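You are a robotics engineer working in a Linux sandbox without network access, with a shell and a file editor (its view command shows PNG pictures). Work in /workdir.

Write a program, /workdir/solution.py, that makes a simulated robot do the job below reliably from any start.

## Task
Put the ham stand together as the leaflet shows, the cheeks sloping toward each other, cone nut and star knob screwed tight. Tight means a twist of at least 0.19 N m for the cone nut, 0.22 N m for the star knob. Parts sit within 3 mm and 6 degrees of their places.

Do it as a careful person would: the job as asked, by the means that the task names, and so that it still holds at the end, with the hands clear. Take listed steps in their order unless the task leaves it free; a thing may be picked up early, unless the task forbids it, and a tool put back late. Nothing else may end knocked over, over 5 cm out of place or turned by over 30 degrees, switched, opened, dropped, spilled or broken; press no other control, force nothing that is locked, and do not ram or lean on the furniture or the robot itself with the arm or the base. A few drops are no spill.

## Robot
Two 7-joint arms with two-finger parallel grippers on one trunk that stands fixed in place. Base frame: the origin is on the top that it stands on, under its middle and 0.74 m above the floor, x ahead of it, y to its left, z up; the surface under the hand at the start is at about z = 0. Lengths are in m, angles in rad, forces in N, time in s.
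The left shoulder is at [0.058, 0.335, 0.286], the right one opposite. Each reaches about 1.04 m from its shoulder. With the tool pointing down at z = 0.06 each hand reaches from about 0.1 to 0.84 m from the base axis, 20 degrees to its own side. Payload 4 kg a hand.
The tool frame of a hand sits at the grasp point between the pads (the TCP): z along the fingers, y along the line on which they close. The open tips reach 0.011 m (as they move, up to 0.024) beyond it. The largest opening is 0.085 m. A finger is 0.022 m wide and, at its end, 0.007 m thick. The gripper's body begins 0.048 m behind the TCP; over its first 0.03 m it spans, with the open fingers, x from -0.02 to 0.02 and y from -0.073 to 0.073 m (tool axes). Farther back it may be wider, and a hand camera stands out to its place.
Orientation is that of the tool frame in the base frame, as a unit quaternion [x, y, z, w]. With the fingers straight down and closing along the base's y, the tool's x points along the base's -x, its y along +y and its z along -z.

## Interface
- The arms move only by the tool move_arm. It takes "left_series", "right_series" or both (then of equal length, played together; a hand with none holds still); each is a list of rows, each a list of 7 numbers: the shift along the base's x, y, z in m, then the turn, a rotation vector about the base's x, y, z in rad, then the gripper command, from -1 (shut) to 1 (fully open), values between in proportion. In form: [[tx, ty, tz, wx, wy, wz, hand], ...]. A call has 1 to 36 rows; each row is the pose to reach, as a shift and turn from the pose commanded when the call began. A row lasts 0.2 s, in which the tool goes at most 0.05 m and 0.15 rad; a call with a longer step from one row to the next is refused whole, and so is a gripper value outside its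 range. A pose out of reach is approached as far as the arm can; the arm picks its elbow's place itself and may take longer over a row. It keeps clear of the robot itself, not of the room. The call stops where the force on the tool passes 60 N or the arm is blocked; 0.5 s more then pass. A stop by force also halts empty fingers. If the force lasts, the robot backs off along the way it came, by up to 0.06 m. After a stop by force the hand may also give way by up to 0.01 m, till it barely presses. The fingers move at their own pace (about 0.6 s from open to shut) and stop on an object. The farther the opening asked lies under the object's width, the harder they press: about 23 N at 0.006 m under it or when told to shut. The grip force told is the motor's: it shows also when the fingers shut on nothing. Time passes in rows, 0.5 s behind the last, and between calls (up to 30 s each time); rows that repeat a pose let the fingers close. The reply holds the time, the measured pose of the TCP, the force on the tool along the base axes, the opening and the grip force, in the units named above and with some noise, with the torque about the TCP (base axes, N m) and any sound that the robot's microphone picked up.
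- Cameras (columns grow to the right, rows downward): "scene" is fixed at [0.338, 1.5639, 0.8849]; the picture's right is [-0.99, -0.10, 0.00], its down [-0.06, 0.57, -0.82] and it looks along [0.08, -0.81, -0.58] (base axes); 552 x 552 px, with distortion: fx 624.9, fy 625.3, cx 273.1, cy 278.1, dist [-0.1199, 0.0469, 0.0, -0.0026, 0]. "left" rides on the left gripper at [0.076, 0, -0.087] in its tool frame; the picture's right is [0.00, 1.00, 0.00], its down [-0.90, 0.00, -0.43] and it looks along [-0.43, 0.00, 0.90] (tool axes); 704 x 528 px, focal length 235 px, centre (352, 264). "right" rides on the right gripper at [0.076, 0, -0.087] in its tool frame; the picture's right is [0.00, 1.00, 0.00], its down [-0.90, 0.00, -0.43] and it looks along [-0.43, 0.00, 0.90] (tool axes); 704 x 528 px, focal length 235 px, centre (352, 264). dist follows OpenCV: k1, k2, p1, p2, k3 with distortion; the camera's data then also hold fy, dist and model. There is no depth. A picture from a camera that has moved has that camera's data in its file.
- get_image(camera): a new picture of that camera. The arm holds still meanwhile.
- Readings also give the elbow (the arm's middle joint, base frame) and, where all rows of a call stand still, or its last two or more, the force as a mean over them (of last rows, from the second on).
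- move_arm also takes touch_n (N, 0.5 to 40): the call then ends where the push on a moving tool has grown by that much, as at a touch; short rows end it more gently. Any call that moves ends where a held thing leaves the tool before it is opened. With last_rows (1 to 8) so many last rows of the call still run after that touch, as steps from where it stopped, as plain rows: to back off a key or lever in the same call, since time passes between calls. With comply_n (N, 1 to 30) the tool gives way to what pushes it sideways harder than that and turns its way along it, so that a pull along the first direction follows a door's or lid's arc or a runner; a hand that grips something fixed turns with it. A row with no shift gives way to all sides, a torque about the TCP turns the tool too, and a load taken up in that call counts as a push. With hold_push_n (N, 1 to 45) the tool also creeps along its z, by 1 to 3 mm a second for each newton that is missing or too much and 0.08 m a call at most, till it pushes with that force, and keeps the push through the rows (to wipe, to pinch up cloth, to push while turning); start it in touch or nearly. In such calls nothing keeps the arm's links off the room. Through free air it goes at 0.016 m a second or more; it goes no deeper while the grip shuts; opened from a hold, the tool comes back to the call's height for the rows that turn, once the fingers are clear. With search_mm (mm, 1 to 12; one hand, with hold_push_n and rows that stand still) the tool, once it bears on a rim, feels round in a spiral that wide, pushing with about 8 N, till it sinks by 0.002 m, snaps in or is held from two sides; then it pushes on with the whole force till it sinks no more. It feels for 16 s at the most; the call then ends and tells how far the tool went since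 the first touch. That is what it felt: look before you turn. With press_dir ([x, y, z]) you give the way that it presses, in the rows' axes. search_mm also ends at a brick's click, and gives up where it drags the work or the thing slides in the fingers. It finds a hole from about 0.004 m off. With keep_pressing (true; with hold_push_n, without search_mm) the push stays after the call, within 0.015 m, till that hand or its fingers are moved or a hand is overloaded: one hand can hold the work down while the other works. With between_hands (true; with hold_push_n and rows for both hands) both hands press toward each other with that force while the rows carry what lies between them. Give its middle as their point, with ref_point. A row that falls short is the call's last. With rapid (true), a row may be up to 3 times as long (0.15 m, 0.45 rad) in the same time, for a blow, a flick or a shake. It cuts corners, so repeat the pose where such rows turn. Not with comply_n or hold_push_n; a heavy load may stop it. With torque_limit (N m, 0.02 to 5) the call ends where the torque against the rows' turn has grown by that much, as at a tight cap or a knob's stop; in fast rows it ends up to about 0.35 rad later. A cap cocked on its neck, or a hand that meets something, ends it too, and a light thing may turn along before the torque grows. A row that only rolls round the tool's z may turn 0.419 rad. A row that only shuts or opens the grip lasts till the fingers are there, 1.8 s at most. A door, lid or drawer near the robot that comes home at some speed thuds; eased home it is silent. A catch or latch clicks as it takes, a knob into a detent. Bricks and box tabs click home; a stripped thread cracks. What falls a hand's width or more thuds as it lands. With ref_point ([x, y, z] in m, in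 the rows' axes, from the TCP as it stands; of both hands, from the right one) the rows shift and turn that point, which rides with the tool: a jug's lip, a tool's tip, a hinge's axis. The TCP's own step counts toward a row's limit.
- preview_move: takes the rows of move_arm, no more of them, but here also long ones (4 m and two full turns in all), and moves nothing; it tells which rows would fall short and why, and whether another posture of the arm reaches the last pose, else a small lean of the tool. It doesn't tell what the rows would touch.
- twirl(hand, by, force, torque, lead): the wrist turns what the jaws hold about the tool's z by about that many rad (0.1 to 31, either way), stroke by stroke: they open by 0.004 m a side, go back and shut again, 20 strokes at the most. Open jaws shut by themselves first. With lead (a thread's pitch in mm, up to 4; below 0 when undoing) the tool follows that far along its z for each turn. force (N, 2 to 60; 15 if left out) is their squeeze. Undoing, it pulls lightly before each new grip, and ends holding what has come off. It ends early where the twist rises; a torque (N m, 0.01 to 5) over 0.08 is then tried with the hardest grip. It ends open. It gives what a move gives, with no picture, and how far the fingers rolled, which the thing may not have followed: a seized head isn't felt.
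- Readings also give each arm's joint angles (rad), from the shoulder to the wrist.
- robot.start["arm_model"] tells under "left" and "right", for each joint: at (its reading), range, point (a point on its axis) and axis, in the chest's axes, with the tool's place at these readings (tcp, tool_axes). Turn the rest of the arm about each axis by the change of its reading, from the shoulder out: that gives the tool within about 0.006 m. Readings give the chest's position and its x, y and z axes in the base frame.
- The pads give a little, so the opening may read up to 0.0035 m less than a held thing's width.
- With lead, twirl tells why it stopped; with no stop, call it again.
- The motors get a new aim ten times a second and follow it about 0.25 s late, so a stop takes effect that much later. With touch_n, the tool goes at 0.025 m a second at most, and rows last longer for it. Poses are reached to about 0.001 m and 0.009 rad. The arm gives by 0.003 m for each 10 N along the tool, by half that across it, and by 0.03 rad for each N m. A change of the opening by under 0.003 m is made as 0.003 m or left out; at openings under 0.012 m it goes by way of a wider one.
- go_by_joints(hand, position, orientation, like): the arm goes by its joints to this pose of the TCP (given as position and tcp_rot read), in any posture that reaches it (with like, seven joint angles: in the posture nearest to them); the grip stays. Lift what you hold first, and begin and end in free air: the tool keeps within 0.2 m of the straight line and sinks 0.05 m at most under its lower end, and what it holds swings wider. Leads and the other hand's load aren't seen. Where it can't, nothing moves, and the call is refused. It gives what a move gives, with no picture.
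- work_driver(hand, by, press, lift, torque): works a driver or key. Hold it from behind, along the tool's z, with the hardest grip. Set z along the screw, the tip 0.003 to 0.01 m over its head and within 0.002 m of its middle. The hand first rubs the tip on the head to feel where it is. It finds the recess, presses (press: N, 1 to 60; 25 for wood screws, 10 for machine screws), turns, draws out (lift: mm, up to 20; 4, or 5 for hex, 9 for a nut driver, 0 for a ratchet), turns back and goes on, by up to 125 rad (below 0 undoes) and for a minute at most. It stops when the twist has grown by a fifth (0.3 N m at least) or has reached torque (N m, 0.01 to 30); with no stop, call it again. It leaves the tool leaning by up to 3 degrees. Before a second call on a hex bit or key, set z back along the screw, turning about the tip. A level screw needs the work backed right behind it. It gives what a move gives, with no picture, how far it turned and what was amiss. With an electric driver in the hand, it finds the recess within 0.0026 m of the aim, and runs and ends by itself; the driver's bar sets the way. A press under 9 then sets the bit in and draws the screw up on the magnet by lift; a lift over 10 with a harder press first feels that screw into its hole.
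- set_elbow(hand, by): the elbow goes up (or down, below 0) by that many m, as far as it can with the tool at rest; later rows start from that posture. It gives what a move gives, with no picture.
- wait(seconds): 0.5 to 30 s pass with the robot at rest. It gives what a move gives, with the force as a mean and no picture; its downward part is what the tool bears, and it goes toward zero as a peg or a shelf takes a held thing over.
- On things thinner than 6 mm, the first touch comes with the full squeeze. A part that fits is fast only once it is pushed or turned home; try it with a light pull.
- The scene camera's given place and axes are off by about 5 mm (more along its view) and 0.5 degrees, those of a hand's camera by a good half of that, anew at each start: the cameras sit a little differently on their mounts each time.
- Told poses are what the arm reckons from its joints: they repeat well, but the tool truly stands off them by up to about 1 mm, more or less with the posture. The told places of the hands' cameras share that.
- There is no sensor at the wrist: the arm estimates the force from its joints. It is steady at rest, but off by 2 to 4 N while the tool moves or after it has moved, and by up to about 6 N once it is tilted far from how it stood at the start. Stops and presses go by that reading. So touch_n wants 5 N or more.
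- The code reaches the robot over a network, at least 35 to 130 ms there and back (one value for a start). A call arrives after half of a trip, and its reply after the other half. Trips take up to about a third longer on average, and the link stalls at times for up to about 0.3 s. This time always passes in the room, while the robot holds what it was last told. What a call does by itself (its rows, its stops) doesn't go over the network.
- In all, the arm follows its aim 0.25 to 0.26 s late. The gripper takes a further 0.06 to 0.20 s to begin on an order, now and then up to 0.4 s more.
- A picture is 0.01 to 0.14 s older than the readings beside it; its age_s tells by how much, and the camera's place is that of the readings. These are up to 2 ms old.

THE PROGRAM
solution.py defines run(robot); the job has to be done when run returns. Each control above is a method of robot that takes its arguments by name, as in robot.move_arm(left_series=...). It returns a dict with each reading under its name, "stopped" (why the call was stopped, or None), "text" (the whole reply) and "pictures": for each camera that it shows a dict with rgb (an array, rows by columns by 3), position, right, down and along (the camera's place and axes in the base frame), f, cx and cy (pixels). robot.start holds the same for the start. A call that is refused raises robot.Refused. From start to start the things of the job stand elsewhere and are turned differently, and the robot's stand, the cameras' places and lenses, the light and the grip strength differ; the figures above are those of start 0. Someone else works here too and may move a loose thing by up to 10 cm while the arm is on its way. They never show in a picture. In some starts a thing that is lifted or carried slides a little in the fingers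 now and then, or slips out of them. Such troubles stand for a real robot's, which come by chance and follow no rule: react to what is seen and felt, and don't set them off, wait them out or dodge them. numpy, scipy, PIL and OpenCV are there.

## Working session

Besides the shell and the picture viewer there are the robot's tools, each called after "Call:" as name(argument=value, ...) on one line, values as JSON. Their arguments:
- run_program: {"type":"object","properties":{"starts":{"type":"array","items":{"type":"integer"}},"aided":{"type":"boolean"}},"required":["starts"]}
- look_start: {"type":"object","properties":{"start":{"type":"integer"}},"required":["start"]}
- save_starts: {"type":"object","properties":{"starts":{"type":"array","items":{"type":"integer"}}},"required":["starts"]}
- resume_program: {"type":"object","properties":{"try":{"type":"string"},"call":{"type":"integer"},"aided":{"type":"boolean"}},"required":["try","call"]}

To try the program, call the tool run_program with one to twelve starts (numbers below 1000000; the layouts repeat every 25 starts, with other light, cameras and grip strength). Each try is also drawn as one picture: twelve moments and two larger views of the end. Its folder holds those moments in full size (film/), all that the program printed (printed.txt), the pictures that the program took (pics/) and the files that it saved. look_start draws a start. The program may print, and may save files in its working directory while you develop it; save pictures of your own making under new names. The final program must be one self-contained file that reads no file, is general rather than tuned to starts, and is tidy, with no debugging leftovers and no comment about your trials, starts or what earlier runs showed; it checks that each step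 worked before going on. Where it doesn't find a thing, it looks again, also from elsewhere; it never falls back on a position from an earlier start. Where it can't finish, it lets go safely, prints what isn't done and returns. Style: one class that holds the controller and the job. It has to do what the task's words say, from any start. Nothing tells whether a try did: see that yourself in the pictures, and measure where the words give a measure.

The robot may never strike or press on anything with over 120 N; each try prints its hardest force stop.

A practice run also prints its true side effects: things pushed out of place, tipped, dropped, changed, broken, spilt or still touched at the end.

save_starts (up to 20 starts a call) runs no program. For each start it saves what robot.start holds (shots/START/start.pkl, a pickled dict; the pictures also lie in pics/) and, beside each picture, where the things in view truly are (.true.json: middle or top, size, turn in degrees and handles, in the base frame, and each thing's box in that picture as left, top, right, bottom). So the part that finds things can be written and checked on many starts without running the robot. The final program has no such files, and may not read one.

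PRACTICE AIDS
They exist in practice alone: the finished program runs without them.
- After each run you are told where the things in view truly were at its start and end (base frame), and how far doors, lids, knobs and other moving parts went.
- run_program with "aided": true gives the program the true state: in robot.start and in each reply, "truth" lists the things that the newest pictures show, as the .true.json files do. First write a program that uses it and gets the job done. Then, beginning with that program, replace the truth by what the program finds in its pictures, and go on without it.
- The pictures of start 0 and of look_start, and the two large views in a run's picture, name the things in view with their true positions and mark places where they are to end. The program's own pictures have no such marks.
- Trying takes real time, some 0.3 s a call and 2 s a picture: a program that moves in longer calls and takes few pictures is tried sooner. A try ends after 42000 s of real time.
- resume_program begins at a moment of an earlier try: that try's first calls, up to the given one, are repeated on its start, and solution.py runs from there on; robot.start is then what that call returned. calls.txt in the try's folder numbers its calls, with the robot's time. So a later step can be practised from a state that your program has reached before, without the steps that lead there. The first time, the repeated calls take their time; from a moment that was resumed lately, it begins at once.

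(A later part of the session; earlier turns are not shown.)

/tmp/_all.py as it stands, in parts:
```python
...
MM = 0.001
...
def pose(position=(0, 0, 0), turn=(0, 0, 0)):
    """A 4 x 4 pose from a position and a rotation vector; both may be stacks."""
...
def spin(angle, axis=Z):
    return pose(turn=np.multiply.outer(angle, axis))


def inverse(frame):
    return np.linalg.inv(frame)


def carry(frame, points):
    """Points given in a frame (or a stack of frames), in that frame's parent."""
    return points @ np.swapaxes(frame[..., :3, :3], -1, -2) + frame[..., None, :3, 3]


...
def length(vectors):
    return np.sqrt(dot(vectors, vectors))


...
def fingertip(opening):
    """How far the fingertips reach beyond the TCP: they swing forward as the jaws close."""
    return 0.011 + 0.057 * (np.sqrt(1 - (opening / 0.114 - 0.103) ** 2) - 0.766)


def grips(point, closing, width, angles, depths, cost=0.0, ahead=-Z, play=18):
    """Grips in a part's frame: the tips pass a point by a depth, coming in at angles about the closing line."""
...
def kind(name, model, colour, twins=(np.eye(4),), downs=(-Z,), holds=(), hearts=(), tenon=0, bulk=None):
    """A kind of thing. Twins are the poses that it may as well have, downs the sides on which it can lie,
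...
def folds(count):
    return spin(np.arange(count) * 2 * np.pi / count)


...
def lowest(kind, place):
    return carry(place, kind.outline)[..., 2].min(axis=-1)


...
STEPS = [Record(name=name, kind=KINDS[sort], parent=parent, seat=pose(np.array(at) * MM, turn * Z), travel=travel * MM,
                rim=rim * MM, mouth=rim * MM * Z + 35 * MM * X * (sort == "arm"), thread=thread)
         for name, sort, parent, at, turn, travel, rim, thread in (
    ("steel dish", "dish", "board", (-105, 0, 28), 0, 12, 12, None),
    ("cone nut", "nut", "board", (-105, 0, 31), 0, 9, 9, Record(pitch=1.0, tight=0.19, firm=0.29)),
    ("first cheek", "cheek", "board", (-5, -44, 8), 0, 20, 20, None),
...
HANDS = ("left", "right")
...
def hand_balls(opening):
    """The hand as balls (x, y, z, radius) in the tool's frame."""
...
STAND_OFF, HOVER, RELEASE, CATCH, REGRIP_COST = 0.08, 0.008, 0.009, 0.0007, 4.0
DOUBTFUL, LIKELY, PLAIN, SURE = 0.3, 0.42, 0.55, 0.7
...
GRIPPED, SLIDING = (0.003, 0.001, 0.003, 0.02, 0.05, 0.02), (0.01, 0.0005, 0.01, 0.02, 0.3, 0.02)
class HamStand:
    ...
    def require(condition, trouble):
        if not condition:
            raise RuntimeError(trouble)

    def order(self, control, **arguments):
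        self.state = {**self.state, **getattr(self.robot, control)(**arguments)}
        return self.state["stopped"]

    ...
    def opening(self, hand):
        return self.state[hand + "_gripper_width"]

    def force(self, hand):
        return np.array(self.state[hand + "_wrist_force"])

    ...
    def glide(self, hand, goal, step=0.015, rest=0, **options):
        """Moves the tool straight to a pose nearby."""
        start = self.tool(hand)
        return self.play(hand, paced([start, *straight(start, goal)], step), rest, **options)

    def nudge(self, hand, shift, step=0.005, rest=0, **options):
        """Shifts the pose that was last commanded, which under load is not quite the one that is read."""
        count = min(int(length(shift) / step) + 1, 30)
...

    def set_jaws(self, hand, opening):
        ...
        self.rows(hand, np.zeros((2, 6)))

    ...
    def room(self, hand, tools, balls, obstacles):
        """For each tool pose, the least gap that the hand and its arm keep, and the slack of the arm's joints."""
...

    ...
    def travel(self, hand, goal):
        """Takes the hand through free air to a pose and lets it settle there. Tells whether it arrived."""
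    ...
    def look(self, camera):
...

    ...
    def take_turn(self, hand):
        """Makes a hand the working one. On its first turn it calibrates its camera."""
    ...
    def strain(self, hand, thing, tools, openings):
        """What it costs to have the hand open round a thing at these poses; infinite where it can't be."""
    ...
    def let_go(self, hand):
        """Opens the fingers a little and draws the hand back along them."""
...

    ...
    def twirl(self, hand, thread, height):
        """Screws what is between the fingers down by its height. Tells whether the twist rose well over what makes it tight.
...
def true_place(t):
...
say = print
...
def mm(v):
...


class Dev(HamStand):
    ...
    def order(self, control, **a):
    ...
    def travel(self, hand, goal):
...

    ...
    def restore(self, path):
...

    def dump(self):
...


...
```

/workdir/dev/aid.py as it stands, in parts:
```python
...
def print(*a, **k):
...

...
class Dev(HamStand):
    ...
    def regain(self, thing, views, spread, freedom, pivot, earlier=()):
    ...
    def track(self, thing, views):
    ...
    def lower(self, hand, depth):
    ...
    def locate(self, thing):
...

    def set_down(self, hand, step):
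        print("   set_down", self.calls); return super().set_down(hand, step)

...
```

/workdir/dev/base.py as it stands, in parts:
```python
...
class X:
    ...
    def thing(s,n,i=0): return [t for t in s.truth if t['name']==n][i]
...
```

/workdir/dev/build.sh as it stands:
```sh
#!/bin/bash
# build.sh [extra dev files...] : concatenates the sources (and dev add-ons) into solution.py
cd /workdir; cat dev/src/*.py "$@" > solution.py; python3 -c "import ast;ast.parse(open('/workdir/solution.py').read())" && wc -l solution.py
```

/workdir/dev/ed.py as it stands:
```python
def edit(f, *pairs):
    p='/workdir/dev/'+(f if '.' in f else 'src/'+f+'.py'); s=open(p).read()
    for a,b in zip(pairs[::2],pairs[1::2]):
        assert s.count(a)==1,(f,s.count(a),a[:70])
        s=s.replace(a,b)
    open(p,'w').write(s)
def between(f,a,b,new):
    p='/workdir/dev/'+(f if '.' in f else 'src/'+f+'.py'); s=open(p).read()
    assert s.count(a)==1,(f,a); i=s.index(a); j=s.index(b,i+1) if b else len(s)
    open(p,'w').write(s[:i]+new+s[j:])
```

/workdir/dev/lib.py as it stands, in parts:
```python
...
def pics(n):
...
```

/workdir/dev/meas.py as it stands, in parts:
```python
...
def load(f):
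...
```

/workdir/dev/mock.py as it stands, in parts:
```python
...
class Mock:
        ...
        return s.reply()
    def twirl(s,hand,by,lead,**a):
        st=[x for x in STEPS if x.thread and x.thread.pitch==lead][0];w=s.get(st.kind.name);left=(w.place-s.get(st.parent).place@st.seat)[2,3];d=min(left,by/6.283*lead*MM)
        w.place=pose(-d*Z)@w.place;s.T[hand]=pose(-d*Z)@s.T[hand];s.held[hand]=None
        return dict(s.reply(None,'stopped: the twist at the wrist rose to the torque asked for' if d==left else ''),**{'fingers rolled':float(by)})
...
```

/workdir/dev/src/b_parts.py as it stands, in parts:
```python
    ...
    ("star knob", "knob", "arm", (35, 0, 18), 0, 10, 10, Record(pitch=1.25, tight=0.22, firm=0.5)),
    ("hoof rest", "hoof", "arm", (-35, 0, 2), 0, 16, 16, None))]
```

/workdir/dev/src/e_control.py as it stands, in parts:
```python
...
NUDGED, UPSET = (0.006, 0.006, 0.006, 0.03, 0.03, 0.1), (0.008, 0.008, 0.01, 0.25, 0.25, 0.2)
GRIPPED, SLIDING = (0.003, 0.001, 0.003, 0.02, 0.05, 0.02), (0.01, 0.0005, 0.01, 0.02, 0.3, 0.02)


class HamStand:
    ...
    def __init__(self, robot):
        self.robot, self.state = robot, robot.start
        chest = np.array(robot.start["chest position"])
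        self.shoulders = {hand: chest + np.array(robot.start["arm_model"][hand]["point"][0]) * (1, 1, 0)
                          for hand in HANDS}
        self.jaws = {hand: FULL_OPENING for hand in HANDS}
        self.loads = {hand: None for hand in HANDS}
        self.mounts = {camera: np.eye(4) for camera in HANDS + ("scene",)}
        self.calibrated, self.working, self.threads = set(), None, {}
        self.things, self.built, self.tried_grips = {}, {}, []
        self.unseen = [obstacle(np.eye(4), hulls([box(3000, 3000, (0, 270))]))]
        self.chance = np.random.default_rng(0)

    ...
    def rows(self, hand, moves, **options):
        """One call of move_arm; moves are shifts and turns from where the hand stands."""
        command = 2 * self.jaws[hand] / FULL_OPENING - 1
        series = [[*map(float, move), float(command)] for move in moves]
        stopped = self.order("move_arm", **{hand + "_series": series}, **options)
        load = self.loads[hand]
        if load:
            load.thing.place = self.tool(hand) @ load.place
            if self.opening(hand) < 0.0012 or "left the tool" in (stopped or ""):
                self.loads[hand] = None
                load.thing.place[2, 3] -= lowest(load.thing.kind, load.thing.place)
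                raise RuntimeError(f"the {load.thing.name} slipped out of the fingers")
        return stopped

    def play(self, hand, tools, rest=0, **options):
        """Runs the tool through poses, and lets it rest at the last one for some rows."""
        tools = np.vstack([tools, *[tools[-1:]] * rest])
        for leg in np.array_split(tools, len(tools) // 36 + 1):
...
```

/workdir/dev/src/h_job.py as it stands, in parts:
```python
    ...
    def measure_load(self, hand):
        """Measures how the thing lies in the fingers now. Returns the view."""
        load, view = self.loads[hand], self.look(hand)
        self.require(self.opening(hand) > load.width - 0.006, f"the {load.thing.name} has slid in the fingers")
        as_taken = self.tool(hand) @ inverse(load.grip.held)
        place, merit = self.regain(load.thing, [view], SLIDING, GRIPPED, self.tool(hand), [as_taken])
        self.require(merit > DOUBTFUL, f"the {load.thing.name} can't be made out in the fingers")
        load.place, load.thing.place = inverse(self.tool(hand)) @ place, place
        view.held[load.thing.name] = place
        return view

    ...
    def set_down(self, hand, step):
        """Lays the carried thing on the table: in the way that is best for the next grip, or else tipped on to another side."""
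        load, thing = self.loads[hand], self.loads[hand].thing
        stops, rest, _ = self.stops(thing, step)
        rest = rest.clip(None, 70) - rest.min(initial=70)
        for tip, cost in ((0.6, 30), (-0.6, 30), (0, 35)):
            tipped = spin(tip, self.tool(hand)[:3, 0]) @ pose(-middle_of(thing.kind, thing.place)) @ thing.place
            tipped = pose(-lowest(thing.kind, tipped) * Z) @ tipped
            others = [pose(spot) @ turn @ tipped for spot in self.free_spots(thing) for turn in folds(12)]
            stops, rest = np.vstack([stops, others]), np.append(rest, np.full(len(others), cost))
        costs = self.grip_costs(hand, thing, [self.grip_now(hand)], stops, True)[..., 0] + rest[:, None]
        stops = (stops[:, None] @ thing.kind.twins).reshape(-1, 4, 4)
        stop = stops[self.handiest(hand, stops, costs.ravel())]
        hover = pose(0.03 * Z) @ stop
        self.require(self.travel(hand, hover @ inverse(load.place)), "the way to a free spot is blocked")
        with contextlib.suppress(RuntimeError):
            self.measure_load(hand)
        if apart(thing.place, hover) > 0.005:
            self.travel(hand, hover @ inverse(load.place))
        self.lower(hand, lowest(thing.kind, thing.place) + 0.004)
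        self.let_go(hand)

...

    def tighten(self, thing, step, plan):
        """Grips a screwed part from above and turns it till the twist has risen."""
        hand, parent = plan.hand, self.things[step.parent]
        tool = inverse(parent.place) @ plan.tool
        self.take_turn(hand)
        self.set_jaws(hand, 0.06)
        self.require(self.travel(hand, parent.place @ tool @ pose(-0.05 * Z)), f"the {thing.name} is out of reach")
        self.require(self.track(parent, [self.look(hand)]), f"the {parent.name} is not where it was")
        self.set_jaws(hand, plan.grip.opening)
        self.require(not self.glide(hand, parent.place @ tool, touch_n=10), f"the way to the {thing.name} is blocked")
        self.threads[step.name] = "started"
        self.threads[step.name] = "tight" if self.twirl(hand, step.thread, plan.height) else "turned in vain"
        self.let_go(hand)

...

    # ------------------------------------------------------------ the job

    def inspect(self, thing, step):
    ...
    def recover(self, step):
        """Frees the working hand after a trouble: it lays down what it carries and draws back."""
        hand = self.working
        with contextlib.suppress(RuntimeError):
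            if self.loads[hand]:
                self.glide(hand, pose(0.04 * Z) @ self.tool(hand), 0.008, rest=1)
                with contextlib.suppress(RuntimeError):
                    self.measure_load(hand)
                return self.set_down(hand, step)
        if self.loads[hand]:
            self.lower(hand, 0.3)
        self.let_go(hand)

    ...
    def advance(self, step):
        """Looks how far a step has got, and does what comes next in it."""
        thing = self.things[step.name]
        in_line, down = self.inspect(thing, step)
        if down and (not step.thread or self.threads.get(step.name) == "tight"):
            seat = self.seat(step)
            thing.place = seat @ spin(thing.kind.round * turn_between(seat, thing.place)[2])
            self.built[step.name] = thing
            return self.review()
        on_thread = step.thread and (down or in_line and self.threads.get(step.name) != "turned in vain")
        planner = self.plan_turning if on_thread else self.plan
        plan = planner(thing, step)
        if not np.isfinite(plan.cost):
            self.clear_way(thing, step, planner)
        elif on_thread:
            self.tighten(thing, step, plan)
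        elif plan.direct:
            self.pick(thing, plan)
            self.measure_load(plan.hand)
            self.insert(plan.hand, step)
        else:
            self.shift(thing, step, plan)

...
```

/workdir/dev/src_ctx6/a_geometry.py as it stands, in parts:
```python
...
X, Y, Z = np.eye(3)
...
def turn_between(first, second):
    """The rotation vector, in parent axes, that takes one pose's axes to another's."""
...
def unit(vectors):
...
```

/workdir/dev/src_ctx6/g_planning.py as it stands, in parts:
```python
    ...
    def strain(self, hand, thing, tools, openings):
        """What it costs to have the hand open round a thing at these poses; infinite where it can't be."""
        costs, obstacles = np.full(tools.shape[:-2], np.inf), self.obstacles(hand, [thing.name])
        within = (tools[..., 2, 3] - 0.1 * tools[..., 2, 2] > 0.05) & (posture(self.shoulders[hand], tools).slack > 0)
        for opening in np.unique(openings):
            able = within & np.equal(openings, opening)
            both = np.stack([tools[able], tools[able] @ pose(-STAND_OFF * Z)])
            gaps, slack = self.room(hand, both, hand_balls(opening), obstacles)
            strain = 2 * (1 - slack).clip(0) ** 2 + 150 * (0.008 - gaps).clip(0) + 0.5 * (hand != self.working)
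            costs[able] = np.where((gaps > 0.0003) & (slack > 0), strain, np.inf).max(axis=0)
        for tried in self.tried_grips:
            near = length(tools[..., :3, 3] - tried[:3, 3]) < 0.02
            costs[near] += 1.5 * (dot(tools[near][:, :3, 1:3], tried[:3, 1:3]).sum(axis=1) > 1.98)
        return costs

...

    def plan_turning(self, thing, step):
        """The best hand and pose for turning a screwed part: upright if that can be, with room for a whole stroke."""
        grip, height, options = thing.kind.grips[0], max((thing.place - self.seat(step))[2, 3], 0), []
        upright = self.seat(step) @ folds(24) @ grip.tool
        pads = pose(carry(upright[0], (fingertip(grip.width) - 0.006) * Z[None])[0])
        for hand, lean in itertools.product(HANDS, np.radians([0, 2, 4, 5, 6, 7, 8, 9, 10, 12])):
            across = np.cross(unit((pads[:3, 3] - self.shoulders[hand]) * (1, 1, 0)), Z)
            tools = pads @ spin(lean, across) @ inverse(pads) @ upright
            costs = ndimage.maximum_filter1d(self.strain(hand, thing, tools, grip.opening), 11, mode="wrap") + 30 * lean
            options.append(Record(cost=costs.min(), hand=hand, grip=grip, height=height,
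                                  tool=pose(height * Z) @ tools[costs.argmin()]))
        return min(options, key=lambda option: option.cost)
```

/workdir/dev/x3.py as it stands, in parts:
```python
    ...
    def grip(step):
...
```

```bash
cd /workdir/dev; cat > lean.py <<'E'
from lib import *
for d in sorted(glob.glob(f'/workdir/runs/0{sys.argv[1]}*')):
    if not os.path.exists(d+'/pics.pkl'): continue
    P=pickle.load(open(d+'/pics.pkl','rb'));out=[];last=None
    marks={int(l.split('call ')[1].split()[0]):l.split()[-5] for l in open(d+'/log.txt') if l.startswith('=====')}
    for p in P:
        for c in [c for c in marks if c<p['call']]:
            n=marks.pop(c)
            if out: out.append('|'+n)
        T={t['name']:t for t in p['truth'] or []}
        if 'ham stand board' in T: b=T['ham stand board']
        if 'stand arm' in T and T['stand arm']['centre'][2]>.18 and T['stand arm']['centre'][2]<.189:
            B=pose((*b['centre'][:2],0),np.radians(b['yaw'])*Z);e=carry(inverse(B),np.array([T['stand arm']['centre']]))[0]/MM-(100,0,187)
            if length(e)<12: out.append(f"{e[0]:.0f}")
    say(d[-3:],*out)
E
python3 lean.py 26;  python3 lean.py 25
```

```text
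152 -0 -1 -1 -1 |knob -1 -1 -1 -1 -1 -1 -0 -0 -0 -1 -1 -1 |rest -1 -1 -1 -1 -1 -1 -1 -1 -1 -1 -1 -1 -2 -2 -2 -2
153 -2 -0 -0 -0 -0 -0 |knob -0 -0 -0 -0 -0 -0 -0 -0 -0 -0 -0 -0 -0 -0 |rest -0 -0 -0 -0 -0 -0 -2 -5 -5 -5 -5 -5
155 -1 -1 -1 -1 |knob -1 -1 -1 -1 -1 -1 -1 -1 -1 0 0 0 |rest 0 0 0 0 0 0 -1 -3 -3 -3
156 -1 0 0 0 0 0 |knob 0 0 0 0 0 0 -0 -0 -0 0 0 0 |rest 0 0 0 0 0 0 0 -1 -1 -1
157 0 -0 -0 -0 |knob -0 -0 -0 -0 -0 -0 0 0 0 -0 -0 -0 |rest -0 -0 -0 -0 -0 -0 -3 -2 -2 -2
158 1 -0 -0 -0 |knob -0 -0 -0 -0 -0 -0 -0 -0 -0 -0 -0 -0 |rest -0 -0 -0 -0 -0 -0 -0 -1 -1 -1
159 -0 -0 -0 -0 |knob -0 -0 -0 -0 -0 -0 0 0 0 0 0 0 |rest 0 0 0 0 0 0 0 -5 -5 -5
162 0 0 0 0 |knob 0 0 0 0 0 0 -0 -0 -0 -0 -0 -0 |rest -0 -0 -0 -0 -0 -0 -0 -0 -0 -0 -0 -0 -0 -0 -0 -0 -0 -0 -2 -2 -2 -2
166 1 -0 -0 -0 -0 -0 |knob -0 -0 -0 -0 -0 -0 -0 -0 -0 -0 -0 -0 |rest -0 -0 -0 -0 -0 -0 -0 -2 -2 -2
167 1 -0 -0 -0 |knob -0 -0 -0 -0 -0 -0 -0 -0 -0 -0 -0 -0 |rest -0 -0 -0 -0 -0 -0 -1 -1 -1 -1
168 -0 -0 -0 -0 |knob -0 -0 -0 -0 -0 -0 -0 -0 -0 -0 -0 -0 |rest -0 -0 -0 -0 -0 -0 -0 -0 -0 -0 -0 -0 -0 -0 -0 -0 -0 -0 -1 -1 -1 -1
126 1 0 0 0 |knob 0 0 0 0 0 0 0 0 0 0 0 0 0 0 0 0 -0 -0 -0 |rest -0 -0 -0 -0 -0 -0 -2 -2 -2 -2
127 -0 -1 -1 -1 -1 -1 -1 -1 |cheek -1 -1 -1 -1 -1 -1 -1 -1 -1 -1 |knob -1 -1 -1 -1 -1 -1 -0 -0 -0 -0 -0 -0 -0 |rest -0 -0 -0 -0 -0 -0 -0 -0 -0 -0 -0 -0 -2 -5 -5 -5
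128
131 -0 -0 -0 -0 |knob -0 -0 -0 -0 -0 -0 -0 -0 -0 -0 -0 -0 -0 -0 -0 -0 -0 -0 -0 -0 -0 -0 -0 -0 -0 -0 -0 -0 -0 -0 -0 -0 -0 -0 -0 -0 -0 -0 -0 -0 -0 -0 -0 -0 -0 -0 -0 -0 -0 -0 -0 -0 -0 -0 -0 -0 -0 -0 -0 -0 -0 -0 -0 -0 -0 -0 -0 -0 -0 -0 -0 -0 -0 -0 -0 -0 -0 -0 -0 -0 -0 -0 -0 -0 -0 -0 -0 -0 -0 -0 -0 -0 -0
133 1 -0 -0 -0 |knob -0 -0 -0 -0 -0 -0 -2 -0 -0 -0 -0 -0 -0 |rest -0 -0 -0 -0 -0 -0 -1 -2 -2 -2
134 -1 -1 -1 -1 |knob -1 -1 -1 -1 -1 -1 -1 -1 -1 -1 -1 -1 -1 -1 -0 |arm |post
135 1 -0 -0 -0 |knob -0 -0 -0 -0 -0 -0 -1 -1 -1 -1 -0 -0 -0 |rest -0 -0 -0 -0 -0 -0 -0 -6 -6 -6 -0 -0 -0 -0 -1 -6 -6 -6
136 0 -0 -0 -0 -0 -0 -0 -0 |knob -0 -0 -0 -0 -0 -0 -1 -0 -0 -0 -0 -0 -0 |rest -0 -0 -0 -0 -0 -0 -0 -4 -4 -4
139 0 -0 -0 -0 |knob -0 -0 -0 -0 -0 -0 -0 -0 -0 -0 -0 -0 -0 |rest -0 -0 -0 -0 -0 -0 -0 -0 -0 -0 -0 -0 -0 -0 -0 -0 -0 -0 -0 -0 -1 -6 -6 -6
145 0 0 0 0 |knob 0 0 0 0 0 0 -2 -1 -1 -1 -1 -1 -1 -1 -1 -1 -1 -1 -1 -1 -0 -0 -0 |rest -0 -0 -0 -0 -0 -0 -0 -0 -6 -6 -6 -0 -0 -0 -0 -1 -6 -6 -6
171
```

```bash
cd /workdir; grep -v "^  \[" runs/021_start113/log.txt | head -22 | cut -c1-250; echo; grep -v "^  \[" runs/022_start113/log.txt | head -8 | cut -c1-250; for s in 153 156 159 167 168 155; do echo == $s; awk '/===== hoof/,0' runs/026_start$s/log.txt | grep "plan\|lower\|inspect" | cut -c1-150; done
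```

```text
start board [0.565, -0.358, 0.02] -145.0 post [132.1 0.3 109.0] t2 y35.0 arm [94.9 -0.5 188.0] t2 y-145.0 knob [129.3 -0.2 212.0] t2 y-95.0 hoof [58.8 0.3 219.0] t2 y35.0 nut [-104.6 -1.2 53.0] t0 y-96.0
    open [457.0 -433.3 227.3] [1.6, 0.23, 1.89] [-0.09, 0.23, 0.08]
    shut [457.1 -433.8 227.3] [2.36, -0.64, 3.61] [-0.01, 0.37, 0.07]
gripped board [0.565, -0.358, 0.02] -145.0 post [132.1 0.3 109.0] t2 y35.0 arm [94.0 0.1 188.0] t2 y-145.0 knob [129.3 -0.2 212.0] t2 y-95.0 hoof [58.8 0.3 219.0] t2 y35.0 nut [-104.6 -1.2 53.0] t0 y-96.0
    rock 2 [455.9 -434.4 227.4] [2.65, -0.78, 3.22] [0.05, 0.23, 0.02]
    rock 4 [454.2 -436.2 227.2] [4.05, 0.85, 1.05] [-0.13, 0.49, 0.02]
    rock 6 [452.6 -437.4 227.1] [2.91, 1.94, 2.29] [-0.27, 0.31, 0.01]
    rock 8 [451.4 -438.2 227.1] [2.86, 1.37, 1.28] [-0.24, 0.21, 0.04]
rocked board [0.565, -0.358, 0.02] -145.0 post [135.7 0.2 108.0] t0 y35.0 arm [100.4 0.5 189.0] t0 y-145.0 knob [135.7 0.2 212.0] t0 y-96.0 hoof [66.6 1.0 221.0] t0 y35.0 nut [-104.6 -1.2 53.0] t0 y-96.0
released board [0.565, -0.358, 0.02] -145.0 post [132.1 0.3 109.0] t2 y35.0 arm [94.0 0.1 188.0] t2 y-145.0 knob [128.5 0.4 212.0] t2 y-95.0 hoof [58.8 0.3 219.0] t2 y35.0 nut [-104.6 -1.2 53.0] t0 y-96.0
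after 30 s board [0.565, -0.358, 0.02] -145.0 post [132.1 0.3 109.0] t2 y35.0 arm [94.0 0.1 188.0] t2 y-145.0 knob [128.5 0.4 212.0] t2 y-95.0 hoof [58.8 0.3 219.0] t2 y35.0 nut [-104.6 -1.2 53.0] t0 y-96.0
 21.2
right_joint angles: [-0.562, 0.379, -0.445, 1.63, 0.182, 1.218, 0.691]
right_elbow: [0.1861, -0.4171, 0.6779]
right joints allow a turn about the tool's z of: [5.061, -3.316]
chest position: [-0.0001, 0.0001, 0.2856]
chest axes: [[1.0, 0.0, 0.0007], [0.0, 1.0, -0.0006], [-0.0007, 0.0006, 1.0]]
pushed board [0.565, -0.358, 0.02] -145.0 post [132.1 0.3 109.0] t2 y35.0 arm [94.0 0.1 188.0] t2 y-145.0 knob [128.5 0.4 212.0] t2 y-95.0 hoof [58.8 0.3 219.0] t2 y35.0 nut [-104.6 -1.2 53.0] t0 y-96.0
    open [457.3 -433.7 227.1] [2.02, 0.52, 0.24] [-0.14, 0.38, 0.0]
    shut [457.3 -433.7 227.0] [2.44, 0.82, 1.55] [-0.22, 0.39, -0.03]
    pulled [457.8 -434.0 231.0] [2.09, 0.29, -3.21] [-0.15, 0.31, -0.12]
pulled board [0.565, -0.358, 0.02] -145.0 post [132.1 0.3 113.0] t2 y35.0 arm [94.0 0.1 192.0] t2 y-145.0 knob [128.5 0.4 217.0] t2 y-95.0 hoof [58.0 0.9 223.0] t2 y35.0 nut [-104.6 -1.2 53.0] t0 y-96.0

start board [0.565, -0.358, 0.02] -145.0 post [132.1 0.3 109.0] t2 y35.0 arm [94.9 -0.5 188.0] t2 y-145.0 knob [129.3 -0.2 212.0] t2 y-95.0 hoof [58.8 0.3 219.0] t2 y35.0 nut [-104.6 -1.2 53.0] t0 y-96.0
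    open [457.6 -433.4 227.3] [2.61, 0.63, 2.08] [-0.19, 0.35, 0.09]
    shut [457.6 -433.4 227.4] [2.69, 0.59, 2.17] [-0.19, 0.34, 0.08]
    rock [446.6 -441.8 227.5] [3.91, 1.22, 0.78] [-0.01, 0.05, 0.28]
rocked board [0.565, -0.358, 0.02] -145.0 post [137.9 -0.1 109.0] t2 y35.0 arm [106.3 0.1 191.0] t2 y-145.0 knob [142.1 0.6 213.0] t2 y-95.0 hoof [72.4 0.6 224.0] t2 y35.0 nut [-104.6 -1.2 53.0] t0 y-96.0
released board [0.565, -0.358, 0.02] -145.0 post [132.1 0.3 109.0] t2 y35.0 arm [94.0 0.1 188.0] t2 y-145.0 knob [128.5 0.4 212.0] t2 y-95.0 hoof [58.2 -0.5 219.0] t2 y35.0 nut [-104.6 -1.2 53.0] t0 y-96.0
after 30 s board [0.565, -0.358, 0.02] -145.0 post [132.1 0.3 109.0] t2 y35.0 arm [94.0 0.1 188.0] t2 y-145.0 knob [128.5 0.4 212.0] t2 y-95.0 hoof [58.2 -0.5 219.0] t2 y35.0 nut [-104.6 -1.2 53.0] t0 y-96.0
    open [650.8 -294.5 61.6] [1.32, 0.34, 1.33] [-0.18, 0.27, 0.08]
== 153
   inspect hoof rest False False [-256.9 141.4 -170.6] 10.7deg
   plan hoof rest right cost 1.02 direct True grip [0.0 0.0 44.8] z[ 0.  0. -1.] w0.018000000000000002 lean 0 0.0s
    lower True [0.7 -1.2 16.3] F[ 0.5  0.2 -2.5]
    lower True [0.6 -0.6 0.5] F[-0.1 -0.4 -0.1]
   inspect hoof rest True True [1.0 -0.9 -0.8] 2.3deg
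   inspect star knob True True [1.2 -0.5 2.8] 2.1deg
== 156
   inspect hoof rest False False [-353.3 151.8 -169.4] 6.2deg
   plan hoof rest right cost 2.61 direct True grip [0.0 0.0 44.8] z[ 0.  0. -1.] w0.018000000000000002 lean 0 0.0s
    lower True [0.2 -0.5 1.8] F[0.1 1.1 2.7]
   inspect hoof rest True True [0.1 -0.2 0.2] 0.8deg
== 159
   inspect hoof rest False False [-500.5 255.2 -169.7] 2.8deg
   plan hoof rest right cost 1.62 direct True grip [0.0 0.0 44.8] z[ 0.  0. -1.] w0.018000000000000002 lean 0 0.0s
    lower True [-0.2 -0.6 1.5] F[-0.3  1.7  0.6]
   inspect hoof rest True True [-0.9 -0.2 -0.3] 2.0deg
== 167
   inspect hoof rest False False [-393.4 136.2 -170.0] 49.1deg
   plan hoof rest right cost 3.22 direct True grip [0.0 -5.9 44.0] z[ 0.    0.26 -0.97] w0.018000000000000002 lean 15 0.0s
    lower True [0.6 0.1 0.4] F[ 1.8 -1.5  0.3]
   inspect hoof rest True True [0.2 -0.3 0.7] 0.7deg
== 168
   inspect hoof rest False False [-361.8 124.9 -169.9] 3.1deg
   plan hoof rest right cost 1.60 direct True grip [0.0 0.0 44.8] z[ 0.  0. -1.] w0.018000000000000002 lean 0 0.1s
   inspect arm True True [-2.1 -0.3 1.4] 3.8deg
   inspect hoof rest False False [-37.0 -174.7 -179.7] 14.7deg
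   plan hoof rest right cost 0.52 direct True grip [0.0 0.0 44.8] z[ 0.  0. -1.] w0.018000000000000002 lean 0 0.0s
    lower True [1.2 -0.6 1.8] F[ 1.  -0.4  1.9]
   inspect hoof rest True True [0.2 -0.3 0.4] 0.6deg
== 155
   inspect hoof rest False False [-391.7 90.6 -171.2] 16.9deg
   plan hoof rest right cost 2.85 direct True grip [0.1 0.0 66.5] z[-0.26  0.   -0.97] w0.062 lean 15 0.0s
    lower True [0.5 0.4 -0.0] F[ 1.   0.5 -1.4]
   inspect hoof rest True True [0.2 -0.6 -1.0] 1.6deg
```

```bash
cd /workdir/dev; cat x3.py | head -20; cat > x4.py <<'E'


def run(robot):
    j = Dev(robot)
    j.restore(STATE); j.calls = 0
    hand = j.working; B = j.things["board"].place

    def report(tag):
        j.look("scene")
        b = true_place(j.truth["board"]); out = []
        for n in ("post", "arm", "knob", "hoof"):
            t = j.truth[n]; out.append(f"{n} {mm(carry(inverse(b), np.array([t['centre']]))[0])} t{t['tilt']} y{t['yaw']}")
        say(tag, j.truth["board"]["centre"], j.truth["board"]["yaw"], *out)
    try:
        for step in STEPS: j.things[step.name].place = j.things[step.parent].place @ step.seat
        knob = j.things["star knob"]; grip = knob.kind.grips[0]
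        tools = knob.place @ spin(np.array([1, 3]) * np.pi / 2) @ grip.tool
        tools = np.array([pose(t[:3, 3]) @ spin(l, B[:3, 0]) @ spin(m, B[:3, 1]) @ pose(-t[:3, 3]) @ t for t in tools for l in (0, .15, -.15) for m in (0, .1, -.1)])
        costs = j.strain(hand, knob, tools, 0.066); tool = tools[np.argmin(costs + 3 * length(tools[:, :2, 2]))]; say(costs.round(1))
        j.set_jaws(hand, .066); j.travel(hand, tool @ pose(-.05 * Z)); report("start"); j.glide(hand, tool, touch_n=10)
        for push, pace in ((.018, .001), (.020, .001), (.022, .001), (.024, .0005)):
            r = j.nudge(hand, push * B[:3, 0], .001, touch_n=6); report(f"pushed {push} {bool(r)} {j.force(hand)}")
            j.glide(hand, tool, pace); report("   eased")
        j.order("wait", seconds=30); report("after 30 s")
    except Exception: say(traceback.format_exc()[-400:])
    finally: j.dump()
E
ls -t ../runs/026_start159/s*.pkl | head -3; tail -12 ../runs/026_start159/calls.txt; tail -3 ../runs/026_start159/log.txt; ls ../runs/026_start159/s*.pkl | tr '\n' ' '
```

```text
def run(robot):
    j = Dev(robot)
    j.restore("/workdir/runs/020_start113/hoof_rest.pkl"); j.calls = 0
    hand = "right"; B = j.things["board"].place
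    j.things["hoof rest"].place = j.seat(STEPS[7])

    def report(tag):
        j.look("scene")
        b = true_place(j.truth["board"]); out = []
        for n in ("post", "arm", "knob", "hoof", "nut"):
            t = j.truth[n]; out.append(f"{n} {mm(carry(inverse(b), np.array([t['centre']]))[0])} t{t['tilt']} y{t['yaw']}")
        print(tag, "board", j.truth["board"]["centre"], j.truth["board"]["yaw"], *out)

    def feel(tag):
        j.order("wait", seconds=1.0); print("   ", tag, mm(j.state[hand + "_position"]), j.state.get(hand + "_mean force"), j.state[hand + "_wrist_torque"])

    def grip(step):
        thing = j.things[step.name]; thing.place = j.seat(step); plan = j.plan_turning(thing, step)
../runs/026_start159/s600.pkl
../runs/026_start159/s567.pkl
../runs/026_start159/s553.pkl
607 1478.1 s move_arm
608 1478.2 s get_image
609 1482.0 s move_arm
610 1484.0 s move_arm
611 1485.4 s set_elbow
612 1486.4 s move_arm
613 1486.4 s get_image
614 1488.0 s move_arm
615 1489.0 s move_arm
616 1491.7 s move_arm
617 1494.4 s move_arm
618 1495.4 s move_arm
   inspect hoof rest True True [-0.9 -0.2 -0.3] 2.0deg
   review 608
The ham stand is put together.
../runs/026_start159/s101.pkl ../runs/026_start159/s115.pkl ../runs/026_start159/s179.pkl ../runs/026_start159/s209.pkl ../runs/026_start159/s222.pkl ../runs/026_start159/s266.pkl ../runs/026_start159/s279.pkl ../runs/026_start159/s305.pkl ../runs/026_start159/s342.pkl ../runs/026_start159/s356.pkl ../runs/026_start159/s388.pkl ../runs/026_start159/s39.pkl ../runs/026_start159/s402.pkl ../runs/026_start159/s435.pkl ../runs/026_start159/s473.pkl ../runs/026_start159/s487.pkl ../runs/026_start159/s524.pkl ../runs/026_start159/s553.pkl ../runs/026_start159/s567.pkl ../runs/026_start159/s600.pkl 
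```

```bash
cd /workdir; echo 'STATE="/workdir/runs/026_start159/s600.pkl"' > /tmp/state.py; dev/build.sh dev/aid.py dev/x4.py /tmp/state.py
```

```text
1905 solution.py
```

Call:
resume_program(try="026_start159", call=615, aided=true)

```text
start 159: the program ran to its end; ended at 1572 s after 24 calls; force stops 0; side effects: none; picture: runs/027_start159/film.png
truly, at the start (base frame, m): ham stand board middle [0.585, -0.256, 0.02], turned -30.0 degrees; stand post middle [0.37, -0.131, 0.1], turned -135.0 degrees; stand arm middle [0.318, -0.286, 0.009], turned 5.0 degrees; hoof rest middle [0.14, -0.032, 0.049], turned 152.0 degrees; side cheek middle [0.852, -0.549, 0.039], turned 133.0 degrees; side cheek middle [0.552, -0.7, 0.039], turned 102.0 degrees; steel dish middle [0.438, -0.389, 0.008], turned -102.0 degrees; cone nut middle [0.491, -0.484, 0.014], turned 127.0 degrees; star knob middle [0.432, -0.066, 0.014], turned 58.0 degrees; leaflet middle [0.266, -0.565, 0.133], turned 139.0 degrees; cheek holder middle [0.65, -0.58, 0.013], turned 135.0 degrees
truly, at the end (base frame, m): ham stand board middle [0.584, -0.256, 0.02], turned -30.0 degrees; stand post middle [0.701, -0.324, 0.106], turned 150.0 degrees; stand arm middle [0.671, -0.306, 0.187], turned -31.0 degrees; hoof rest middle [0.641, -0.288, 0.219], turned 149.0 degrees; side cheek middle [0.602, -0.215, 0.047], turned -31.0 degrees; side cheek middle [0.558, -0.291, 0.047], turned 150.0 degrees; steel dish middle [0.494, -0.203, 0.036], turned -84.0 degrees; cone nut middle [0.494, -0.203, 0.051], turned 44.0 degrees; star knob middle [0.701, -0.324, 0.21], turned -52.0 degrees; cheek holder middle [0.65, -0.58, 0.013], turned 135.0 degrees
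[1.3 inf 0.2 0.5 1.6 0.9 inf inf 1.1 1.3 inf 0.2 0.5 1.6 0.9 inf inf 1.1]
start [0.584, -0.256, 0.02] -30.0 post [131.7 -0.2 109.0] t2 y150.0 arm [94.5 0.3 188.0] t2 y-31.0 knob [128.1 0.1 212.0] t2 y-52.0 hoof [58.7 0.4 219.0] t2 y149.0
pushed 0.018 False [-1.9  1.7  0.1] [0.584, -0.256, 0.02] -30.0 post [138.4 0.2 109.0] t2 y150.0 arm [107.0 0.6 191.0] t2 y-31.0 knob [142.0 0.0 212.0] t2 y-52.0 hoof [73.4 0.8 224.0] t2 y149.0
   eased [0.584, -0.256, 0.02] -30.0 post [135.3 -0.4 108.0] t0 y150.0 arm [100.3 0.2 189.0] t0 y-31.0 knob [135.3 -0.4 212.0] t0 y-52.0 hoof [65.4 0.8 221.0] t0 y149.0
pushed 0.02 False [-4.2  2.9 -0.6] [0.584, -0.256, 0.02] -30.0 post [138.9 -0.6 109.0] t2 y150.0 arm [107.5 -0.3 191.0] t2 y-31.0 knob [143.4 -0.4 213.0] t2 y-52.0 hoof [74.3 1.3 225.0] t2 y149.0
   eased [0.584, -0.256, 0.02] -30.0 post [135.3 -0.4 108.0] t0 y150.0 arm [100.3 0.2 189.0] t0 y-31.0 knob [135.3 -0.4 212.0] t0 y-52.0 hoof [65.4 0.8 221.0] t0 y149.0
pushed 0.022 True [-2.4  2.2 -0.5] [0.584, -0.256, 0.02] -30.0 post [138.4 0.2 109.0] t2 y150.0 arm [107.9 1.1 191.0] t2 y-31.0 knob [142.9 0.5 213.0] t2 y-52.0 hoof [74.3 1.3 225.0] t2 y149.0
   eased [0.584, -0.256, 0.02] -30.0 post [135.3 -0.4 108.0] t0 y150.0 arm [100.3 0.2 189.0] t0 y-31.0 knob [135.3 -0.4 212.0] t0 y-52.0 hoof [65.4 0.8 221.0] t0 y149.0
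pushed 0.024 True [-3.1  1.8 -1.2] [0.584, -0.256, 0.02] -30.0 post [138.9 -0.6 109.0] t2 y150.0 arm [107.0 0.6 191.0] t2 y-31.0 knob [143.4 -0.4 213.0] t2 y-52.0 hoof [74.3 1.3 225.0] t2 y149.0
   eased [0.584, -0.256, 0.02] -30.0 post [135.3 -0.4 108.0] t0 y150.0 arm [100.3 0.2 189.0] t0 y-31.0 knob [135.3 -0.4 212.0] t0 y-52.0 hoof [65.4 0.8 221.0] t0 y149.0
after 30 s [0.584, -0.256, 0.02] -30.0 post [135.3 -0.4 108.0] t0 y150.0 arm [100.3 0.2 189.0] t0 y-31.0 knob [135.3 -0.4 212.0] t0 y-52.0 hoof [65.4 0.8 221.0] t0 y149.0
built 7 calls 24 troubles
```

```bash
cd /workdir; grep -h "inhand" runs/026*/log.txt | sed 's/first //;s/second //;s/steel //;s/cone //;s/star //;s/ rest//' | awk '{k=$2; m[k]=m[k]" "$4} END{for(k in m) print k,m[k]}' | while read k rest; do echo $k $(echo $rest | tr ' ' '\n' | sort -n | awk '{a[NR]=$1} END{print NR": "a[1],a[2],a[3],a[4],a[5],"med",a[int(NR/2)]}'); done; grep -B6 -A14 "TROUBLE 550" runs/026_start168/log.txt | cut -c1-190;  grep -B5 -A6 "TROUBLE 717" runs/026_start162/log.txt | cut -c1-190; grep "inhand.*BAD" runs/026*/log.txt | grep -v cheek | cut -c1-190
```

```text
dish 53: 0.53 0.58 0.59 0.62 0.64 med 0.75
nut 70: 0.33 0.35 0.67 0.72 0.73 med 0.83
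cheek 92: 0.71 0.72 0.73 0.73 0.73 med 0.95
arm 48: 0.71 0.74 0.76 0.77 0.79 med 0.90
knob 33: 0.50 0.52 0.54 0.57 0.58 med 0.69
post 50: 0.32 0.49 0.56 0.56 0.56 med 0.66
hoof 46: 0.44 0.44 0.45 0.45 0.46 med 0.51
    track hoof rest 0.72/1 moved [0.0 0.0 0.0] [ 0. -0. -0.] err [0.7 -0.8 -0.3] tilt 0/0 dyaw -0 #124
   inspect hoof rest False False [-361.8 124.9 -169.9] 3.1deg
   plan hoof rest right cost 1.60 direct True grip [0.0 0.0 44.8] z[ 0.  0. -1.] w0.018000000000000002 lean 0 0.1s
    track hoof rest 0.76/1 moved [0.1 0.4 -0.3] [0.2 0.  0.1] err [0.8 -0.5 -0.6] tilt 0/0 dyaw -0 #125
    inhand hoof rest merit 0.54 moved [-0.6 -1.1 3.5] 0.3deg err [1.3 0.0 -1.1] tilt 0/0 dyaw -0 #126 0.6s
hoof rest: the hoof rest has slid in the fingers; trying again
!! TROUBLE 550 RuntimeError: the hoof rest has slid in the fingers
   set_down 552
   review 560
   locate board 564
    regain board merit 0.94 moved [-0.2 0.2 0.3] 0.2deg err [0.8 -0.9 1.2] tilt 0/0 dyaw 0 #127 0.8s
    track board 0.84/1 moved [-0.0 -0.0 0.0] [-0.  0.  0.] err [0.8 -0.9 1.2] tilt 0/0 dyaw 0 #128
   locate arm 574
    regain arm merit 0.80 moved [-0.5 -0.9 -0.1] 0.4deg err [0.7 0.1 0.1] tilt 1/0 dyaw -0 #129 0.6s
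    track arm 0.77/1 moved [0.0 0.1 0.1] [ 0.2 -0.1 -0. ] err [0.7 0.1 0.2] tilt 1/0 dyaw -0 #130
    track post 0.92/1 moved [-0.9 -1.5 -0.0] [ 0.1 -0.1  1. ] err [1.5 -1.3 -1.2] tilt 0/0 dyaw 3 #131
   inspect arm True True [-2.1 -0.3 1.4] 3.8deg
   locate hoof rest 583
    regain hoof rest merit 0.63 moved [1.1 -1.3 -6.9] 0.4deg err [0.3 -0.5 0.8] tilt 0/0 dyaw 0 #132 0.7s
    seek hoof rest v2 r0.12 merit 0.65 err [0.4 -0.5 0.0] tilt 0/0 dyaw 0 #133 0.7s
    regain hoof rest merit 0.62 moved [1.2 -1.3 -7.5] 0.4deg err [0.4 -0.5 0.2] tilt 0/0 dyaw 0 #134 0.3s
   inspect hoof rest False False [-258.4 200.6 -170.4] 25.8deg
   plan hoof rest right cost 2.04 direct True grip [0.0 0.0 44.8] z[ 0.  0. -1.] w0.018000000000000002 lean 0 0.0s
    track hoof rest 0.78/1 moved [-0.1 0.7 0.3] [ 0.2  0.  -0.1] err [0.2 0.4 -0.4] tilt 0/0 dyaw 1 #155
    inhand hoof rest merit 0.51 moved [-0.8 0.3 0.6] 0.7deg err [-0.0 -0.8 -0.7] tilt 1/0 dyaw 0 #156 0.4s
hoof rest: the hoof rest has slid in the fingers; trying again
!! TROUBLE 717 RuntimeError: the hoof rest has slid in the fingers
   set_down 719
   review 725
   locate board 729
    regain board merit 0.98 moved [-0.3 -0.4 0.6] 0.1deg err [0.0 -0.4 0.8] tilt 0/0 dyaw -0 #157 0.8s
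    track board 0.88/1 moved [-0.0 -0.0 0.0] [0. 0. 0.] err [0.0 -0.4 0.8] tilt 0/0 dyaw -0 #158
   locate arm 738
runs/026_start162/log.txt:    inhand post merit 0.32 moved [-2.9 0.8 2.5] 1.8deg err [-0.6 1.8 28.6] tilt 2/2 dyaw 1 <<<BAD #85 0.8s
```

```bash
cd /workdir/dev; cp -r src src_ctx7; python3 - <<'E'
from ed import *
between('g_planning','        for opening in np.unique(openings):','        for tried in','''        for opening in np.unique(openings):
            able = np.flatnonzero(within & np.equal(openings, opening))
            for batch in np.array_split(able, len(able) // 1000 + 1):
                poses = tools.reshape(-1, 4, 4)[batch]
                gaps, slack = self.room(hand, np.stack([poses, poses @ pose(-STAND_OFF * Z)]), hand_balls(opening), obstacles)
                strain = 2 * (1 - slack).clip(0) ** 2 + 150 * (0.008 - gaps).clip(0) + 0.5 * (hand != self.working)
                costs.flat[batch] = np.where((gaps > 0.0003) & (slack > 0), strain, np.inf).max(axis=0)
''')
between('g_planning','    def plan_turning(',None,'''    def plan_from_above(self, thing, step, judge):
        """The best hand and pose for the open fingers round a screwed part, upright if that can be.

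        judge gives the costs of poses all round the part, from those poses and their strains.
        """
        grip, height, options = thing.kind.grips[0], max((thing.place - self.seat(step))[2, 3], 0), []
        upright = self.seat(step) @ folds(24) @ grip.tool
        pads = pose(carry(upright[0], (fingertip(grip.width) - 0.006) * Z[None])[0])
        for hand, lean in itertools.product(HANDS, np.radians([0, 2, 4, 5, 6, 7, 8, 9, 10, 12])):
            across = np.cross(unit((pads[:3, 3] - self.shoulders[hand]) * (1, 1, 0)), Z)
            tools = pads @ spin(lean, across) @ inverse(pads) @ upright
            costs = judge(tools, self.strain(hand, thing, tools, grip.opening)) + 30 * lean
            options.append(Record(cost=costs.min(), hand=hand, grip=grip, height=height,
                                  tool=pose(height * Z) @ tools[costs.argmin()]))
        return min(options, key=lambda option: option.cost)

    def plan_turning(self, thing, step):
        """The best hand and pose for turning a screwed part, with room for a whole stroke."""
        return self.plan_from_above(thing, step, lambda _, strains: ndimage.maximum_filter1d(strains, 11, mode="wrap"))
''')
edit('e_control','''                raise RuntimeError(f"the {load.thing.name} slipped out of the fingers")
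''','''                raise RuntimeError(f"the {load.thing.name} slipped out of the fingers")
            if self.opening(hand) < load.width - 0.006:
                load.thing.place[2, 3] -= 0.03
                load.width, load.place = self.opening(hand), inverse(self.tool(hand)) @ load.thing.place
                raise RuntimeError(f"the {load.thing.name} has slid down and hangs by a thinner part")
''','''GRIPPED, SLIDING = (0.003, 0.001, 0.003, 0.02, 0.05, 0.02), (0.01, 0.0005, 0.01, 0.02, 0.3, 0.02)
''','''GRIPPED, SLIDING = (0.003, 0.001, 0.003, 0.02, 0.05, 0.02), (0.01, 0.0005, 0.01, 0.02, 0.3, 0.02)
SLIPPING = (0.015, 0.0005, 0.03, 0.02, 0.3, 0.02)
''','''        self.calibrated, self.working, self.threads = set(), None, {}
''','''        self.calibrated, self.working, self.threads, self.pushes = set(), None, {}, 0
''')
edit('h_job','''        self.require(self.opening(hand) > load.width - 0.006, f"the {load.thing.name} has slid in the fingers")
''','','''        self.require(merit > DOUBTFUL, f"the {load.thing.name} can't''','''        if merit < LIKELY:
            other, its_merit = self.regain(load.thing, [view], SLIPPING, GRIPPED, self.tool(hand))
            if its_merit > merit + 0.08:
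                place, merit = other, its_merit
        self.require(merit > DOUBTFUL, f"the {load.thing.name} can't''',
'''        self.lower(hand, lowest(thing.kind, thing.place) + 0.004)
''','''        self.lower(hand, lowest(thing.kind, thing.place) + 0.025)
''','''        if self.loads[hand]:
            self.lower(hand, 0.3)
''','''        with contextlib.suppress(RuntimeError):
            if self.loads[hand]:
                self.lower(hand, 0.3)
''')
between('h_job','    def tighten(','    def twirl(','''    def reach_round(self, thing, step, plan):
        """Brings the open fingers down round a screwed part."""
        hand, parent = plan.hand, self.things[step.parent]
        tool = inverse(parent.place) @ plan.tool
        self.require(np.isfinite(plan.cost), f"no hand can get at the {thing.name}")
        self.take_turn(hand)
        self.set_jaws(hand, 0.06)
        self.require(self.travel(hand, parent.place @ tool @ pose(-0.05 * Z)), f"the {thing.name} is out of reach")
        self.require(self.track(parent, [self.look(hand)]), f"the {parent.name} is not where it was")
        self.set_jaws(hand, plan.grip.opening)
        self.require(not self.glide(hand, parent.place @ tool, touch_n=10), f"the way to the {thing.name} is blocked")

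    def tighten(self, thing, step, plan):
        """Grips a screwed part from above and turns it till the twist has risen."""
        self.reach_round(thing, step, plan)
        self.threads[step.name] = "started"
        self.threads[step.name] = "tight" if self.twirl(plan.hand, step.thread, plan.height) else "turned in vain"
        self.let_go(plan.hand)

''')
edit('h_job','''    # ------------------------------------------------------------ the job
''','''    def lean(self):
        """Measures by how much the star knob stands beside the spot right over the post's socket."""
        board, knob = self.things["board"], self.things[KNOB.name]
        views = self.locate(knob)
        self.require(self.track(board, views) and self.track(knob, views), "the post's lean can't be made out")
        return (knob.place - board.place @ POST.seat)[:3, 3] * (1, 1, 0)

    def straighten(self):
        """Sets the post upright, which the hoof rest's weight tips in the play of its socket.

        One finger pushes it over to the far side and eases off slowly; its tenon then bears on the far wall and holds it.
        """
        board, knob = self.things["board"], self.things[KNOB.name]
        away = board.place[:3, 0]
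        plan = self.plan_from_above(knob, KNOB, lambda tools, strains: strains + 20 * (1 - np.abs(tools[:, :3, 1] @ away)))
        self.pushes += 1
        self.reach_round(knob, KNOB, plan)
        upright = (board.place @ POST.seat - self.seat(KNOB))[:3, 3] * (1, 1, 0)
        middle = pose(upright) @ self.tool(plan.hand)
        self.nudge(plan.hand, upright + ((plan.grip.opening - plan.grip.width) / 2 + 0.009) * away, 0.001, touch_n=6)
        self.glide(plan.hand, middle, 0.001, rest=1)
        self.glide(plan.hand, middle @ pose(-STAND_OFF * Z), 0.01)
        for step in STEPS[STEPS.index(POST):]:
            self.things[step.name].place = pose(upright * (step is not POST)) @ self.things[step.name].place

    # ------------------------------------------------------------ the job
''','''            seat = self.seat(step)
            thing.place = seat @ spin(thing.kind.round * turn_between(seat, thing.place)[2])
            self.built''','''            if step is STEPS[-1] and self.pushes < 4 and (not self.pushes or length(self.lean()) > 0.0025):
                return self.straighten()
            seat = self.seat(step)
            thing.place = seat @ spin(thing.kind.round * turn_between(seat, thing.place)[2])
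            self.built''')
edit('b_parts','''    ("hoof rest", "hoof", "arm", (-35, 0, 2), 0, 16, 16, None))]
''','''    ("hoof rest", "hoof", "arm", (-35, 0, 2), 0, 16, 16, None))]
POST, KNOB = STEPS[4], STEPS[6]
''')
edit('aid.py','''    def set_down(self''','''    def lean(self):
        r = super().lean(); print("   lean", mm(self.things["board"].place[:3, :3].T @ r)); return r

    def straighten(self):
        print("   straighten", self.calls); return super().straighten()

    def set_down(self''')
E
head -20 src/a_geometry.py; grep -n "Record" src/a_geometry.py | head -3; python3 mem.py 2>&1 | head -10
```

```text
import contextlib
import functools
import itertools
import re
from types import SimpleNamespace as Record

import cv2
import numpy as np
from scipy import ndimage
from scipy.spatial import ConvexHull
from scipy.spatial.transform import Rotation, Slerp

X, Y, Z = np.eye(3)
MM = 0.001


# ---------------------------------------------------------------- poses

def pose(position=(0, 0, 0), turn=(0, 0, 0)):
    """A 4 x 4 pose from a position and a rotation vector; both may be stacks."""
5:from types import SimpleNamespace as Record
96:    return Record(solids=[corners * MM for corners in solids],
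118:    return Record(ends=ends, normals=normals, sharp=sharp, owner=owner, **vars(hulls(solids)))
rss 87.296
stops steel dish 8 MB 0.1s
stops cone nut 63 MB 4.8s
stops first cheek 34 MB 1.2s
stops second cheek 38 MB 1.3s
stops post 28 MB 1.5s
stops arm 29 MB 0.8s
stops star knob 42 MB 1.9s
stops hoof rest 36 MB 1.7s
viewpoints 8 MB 0.1s
```

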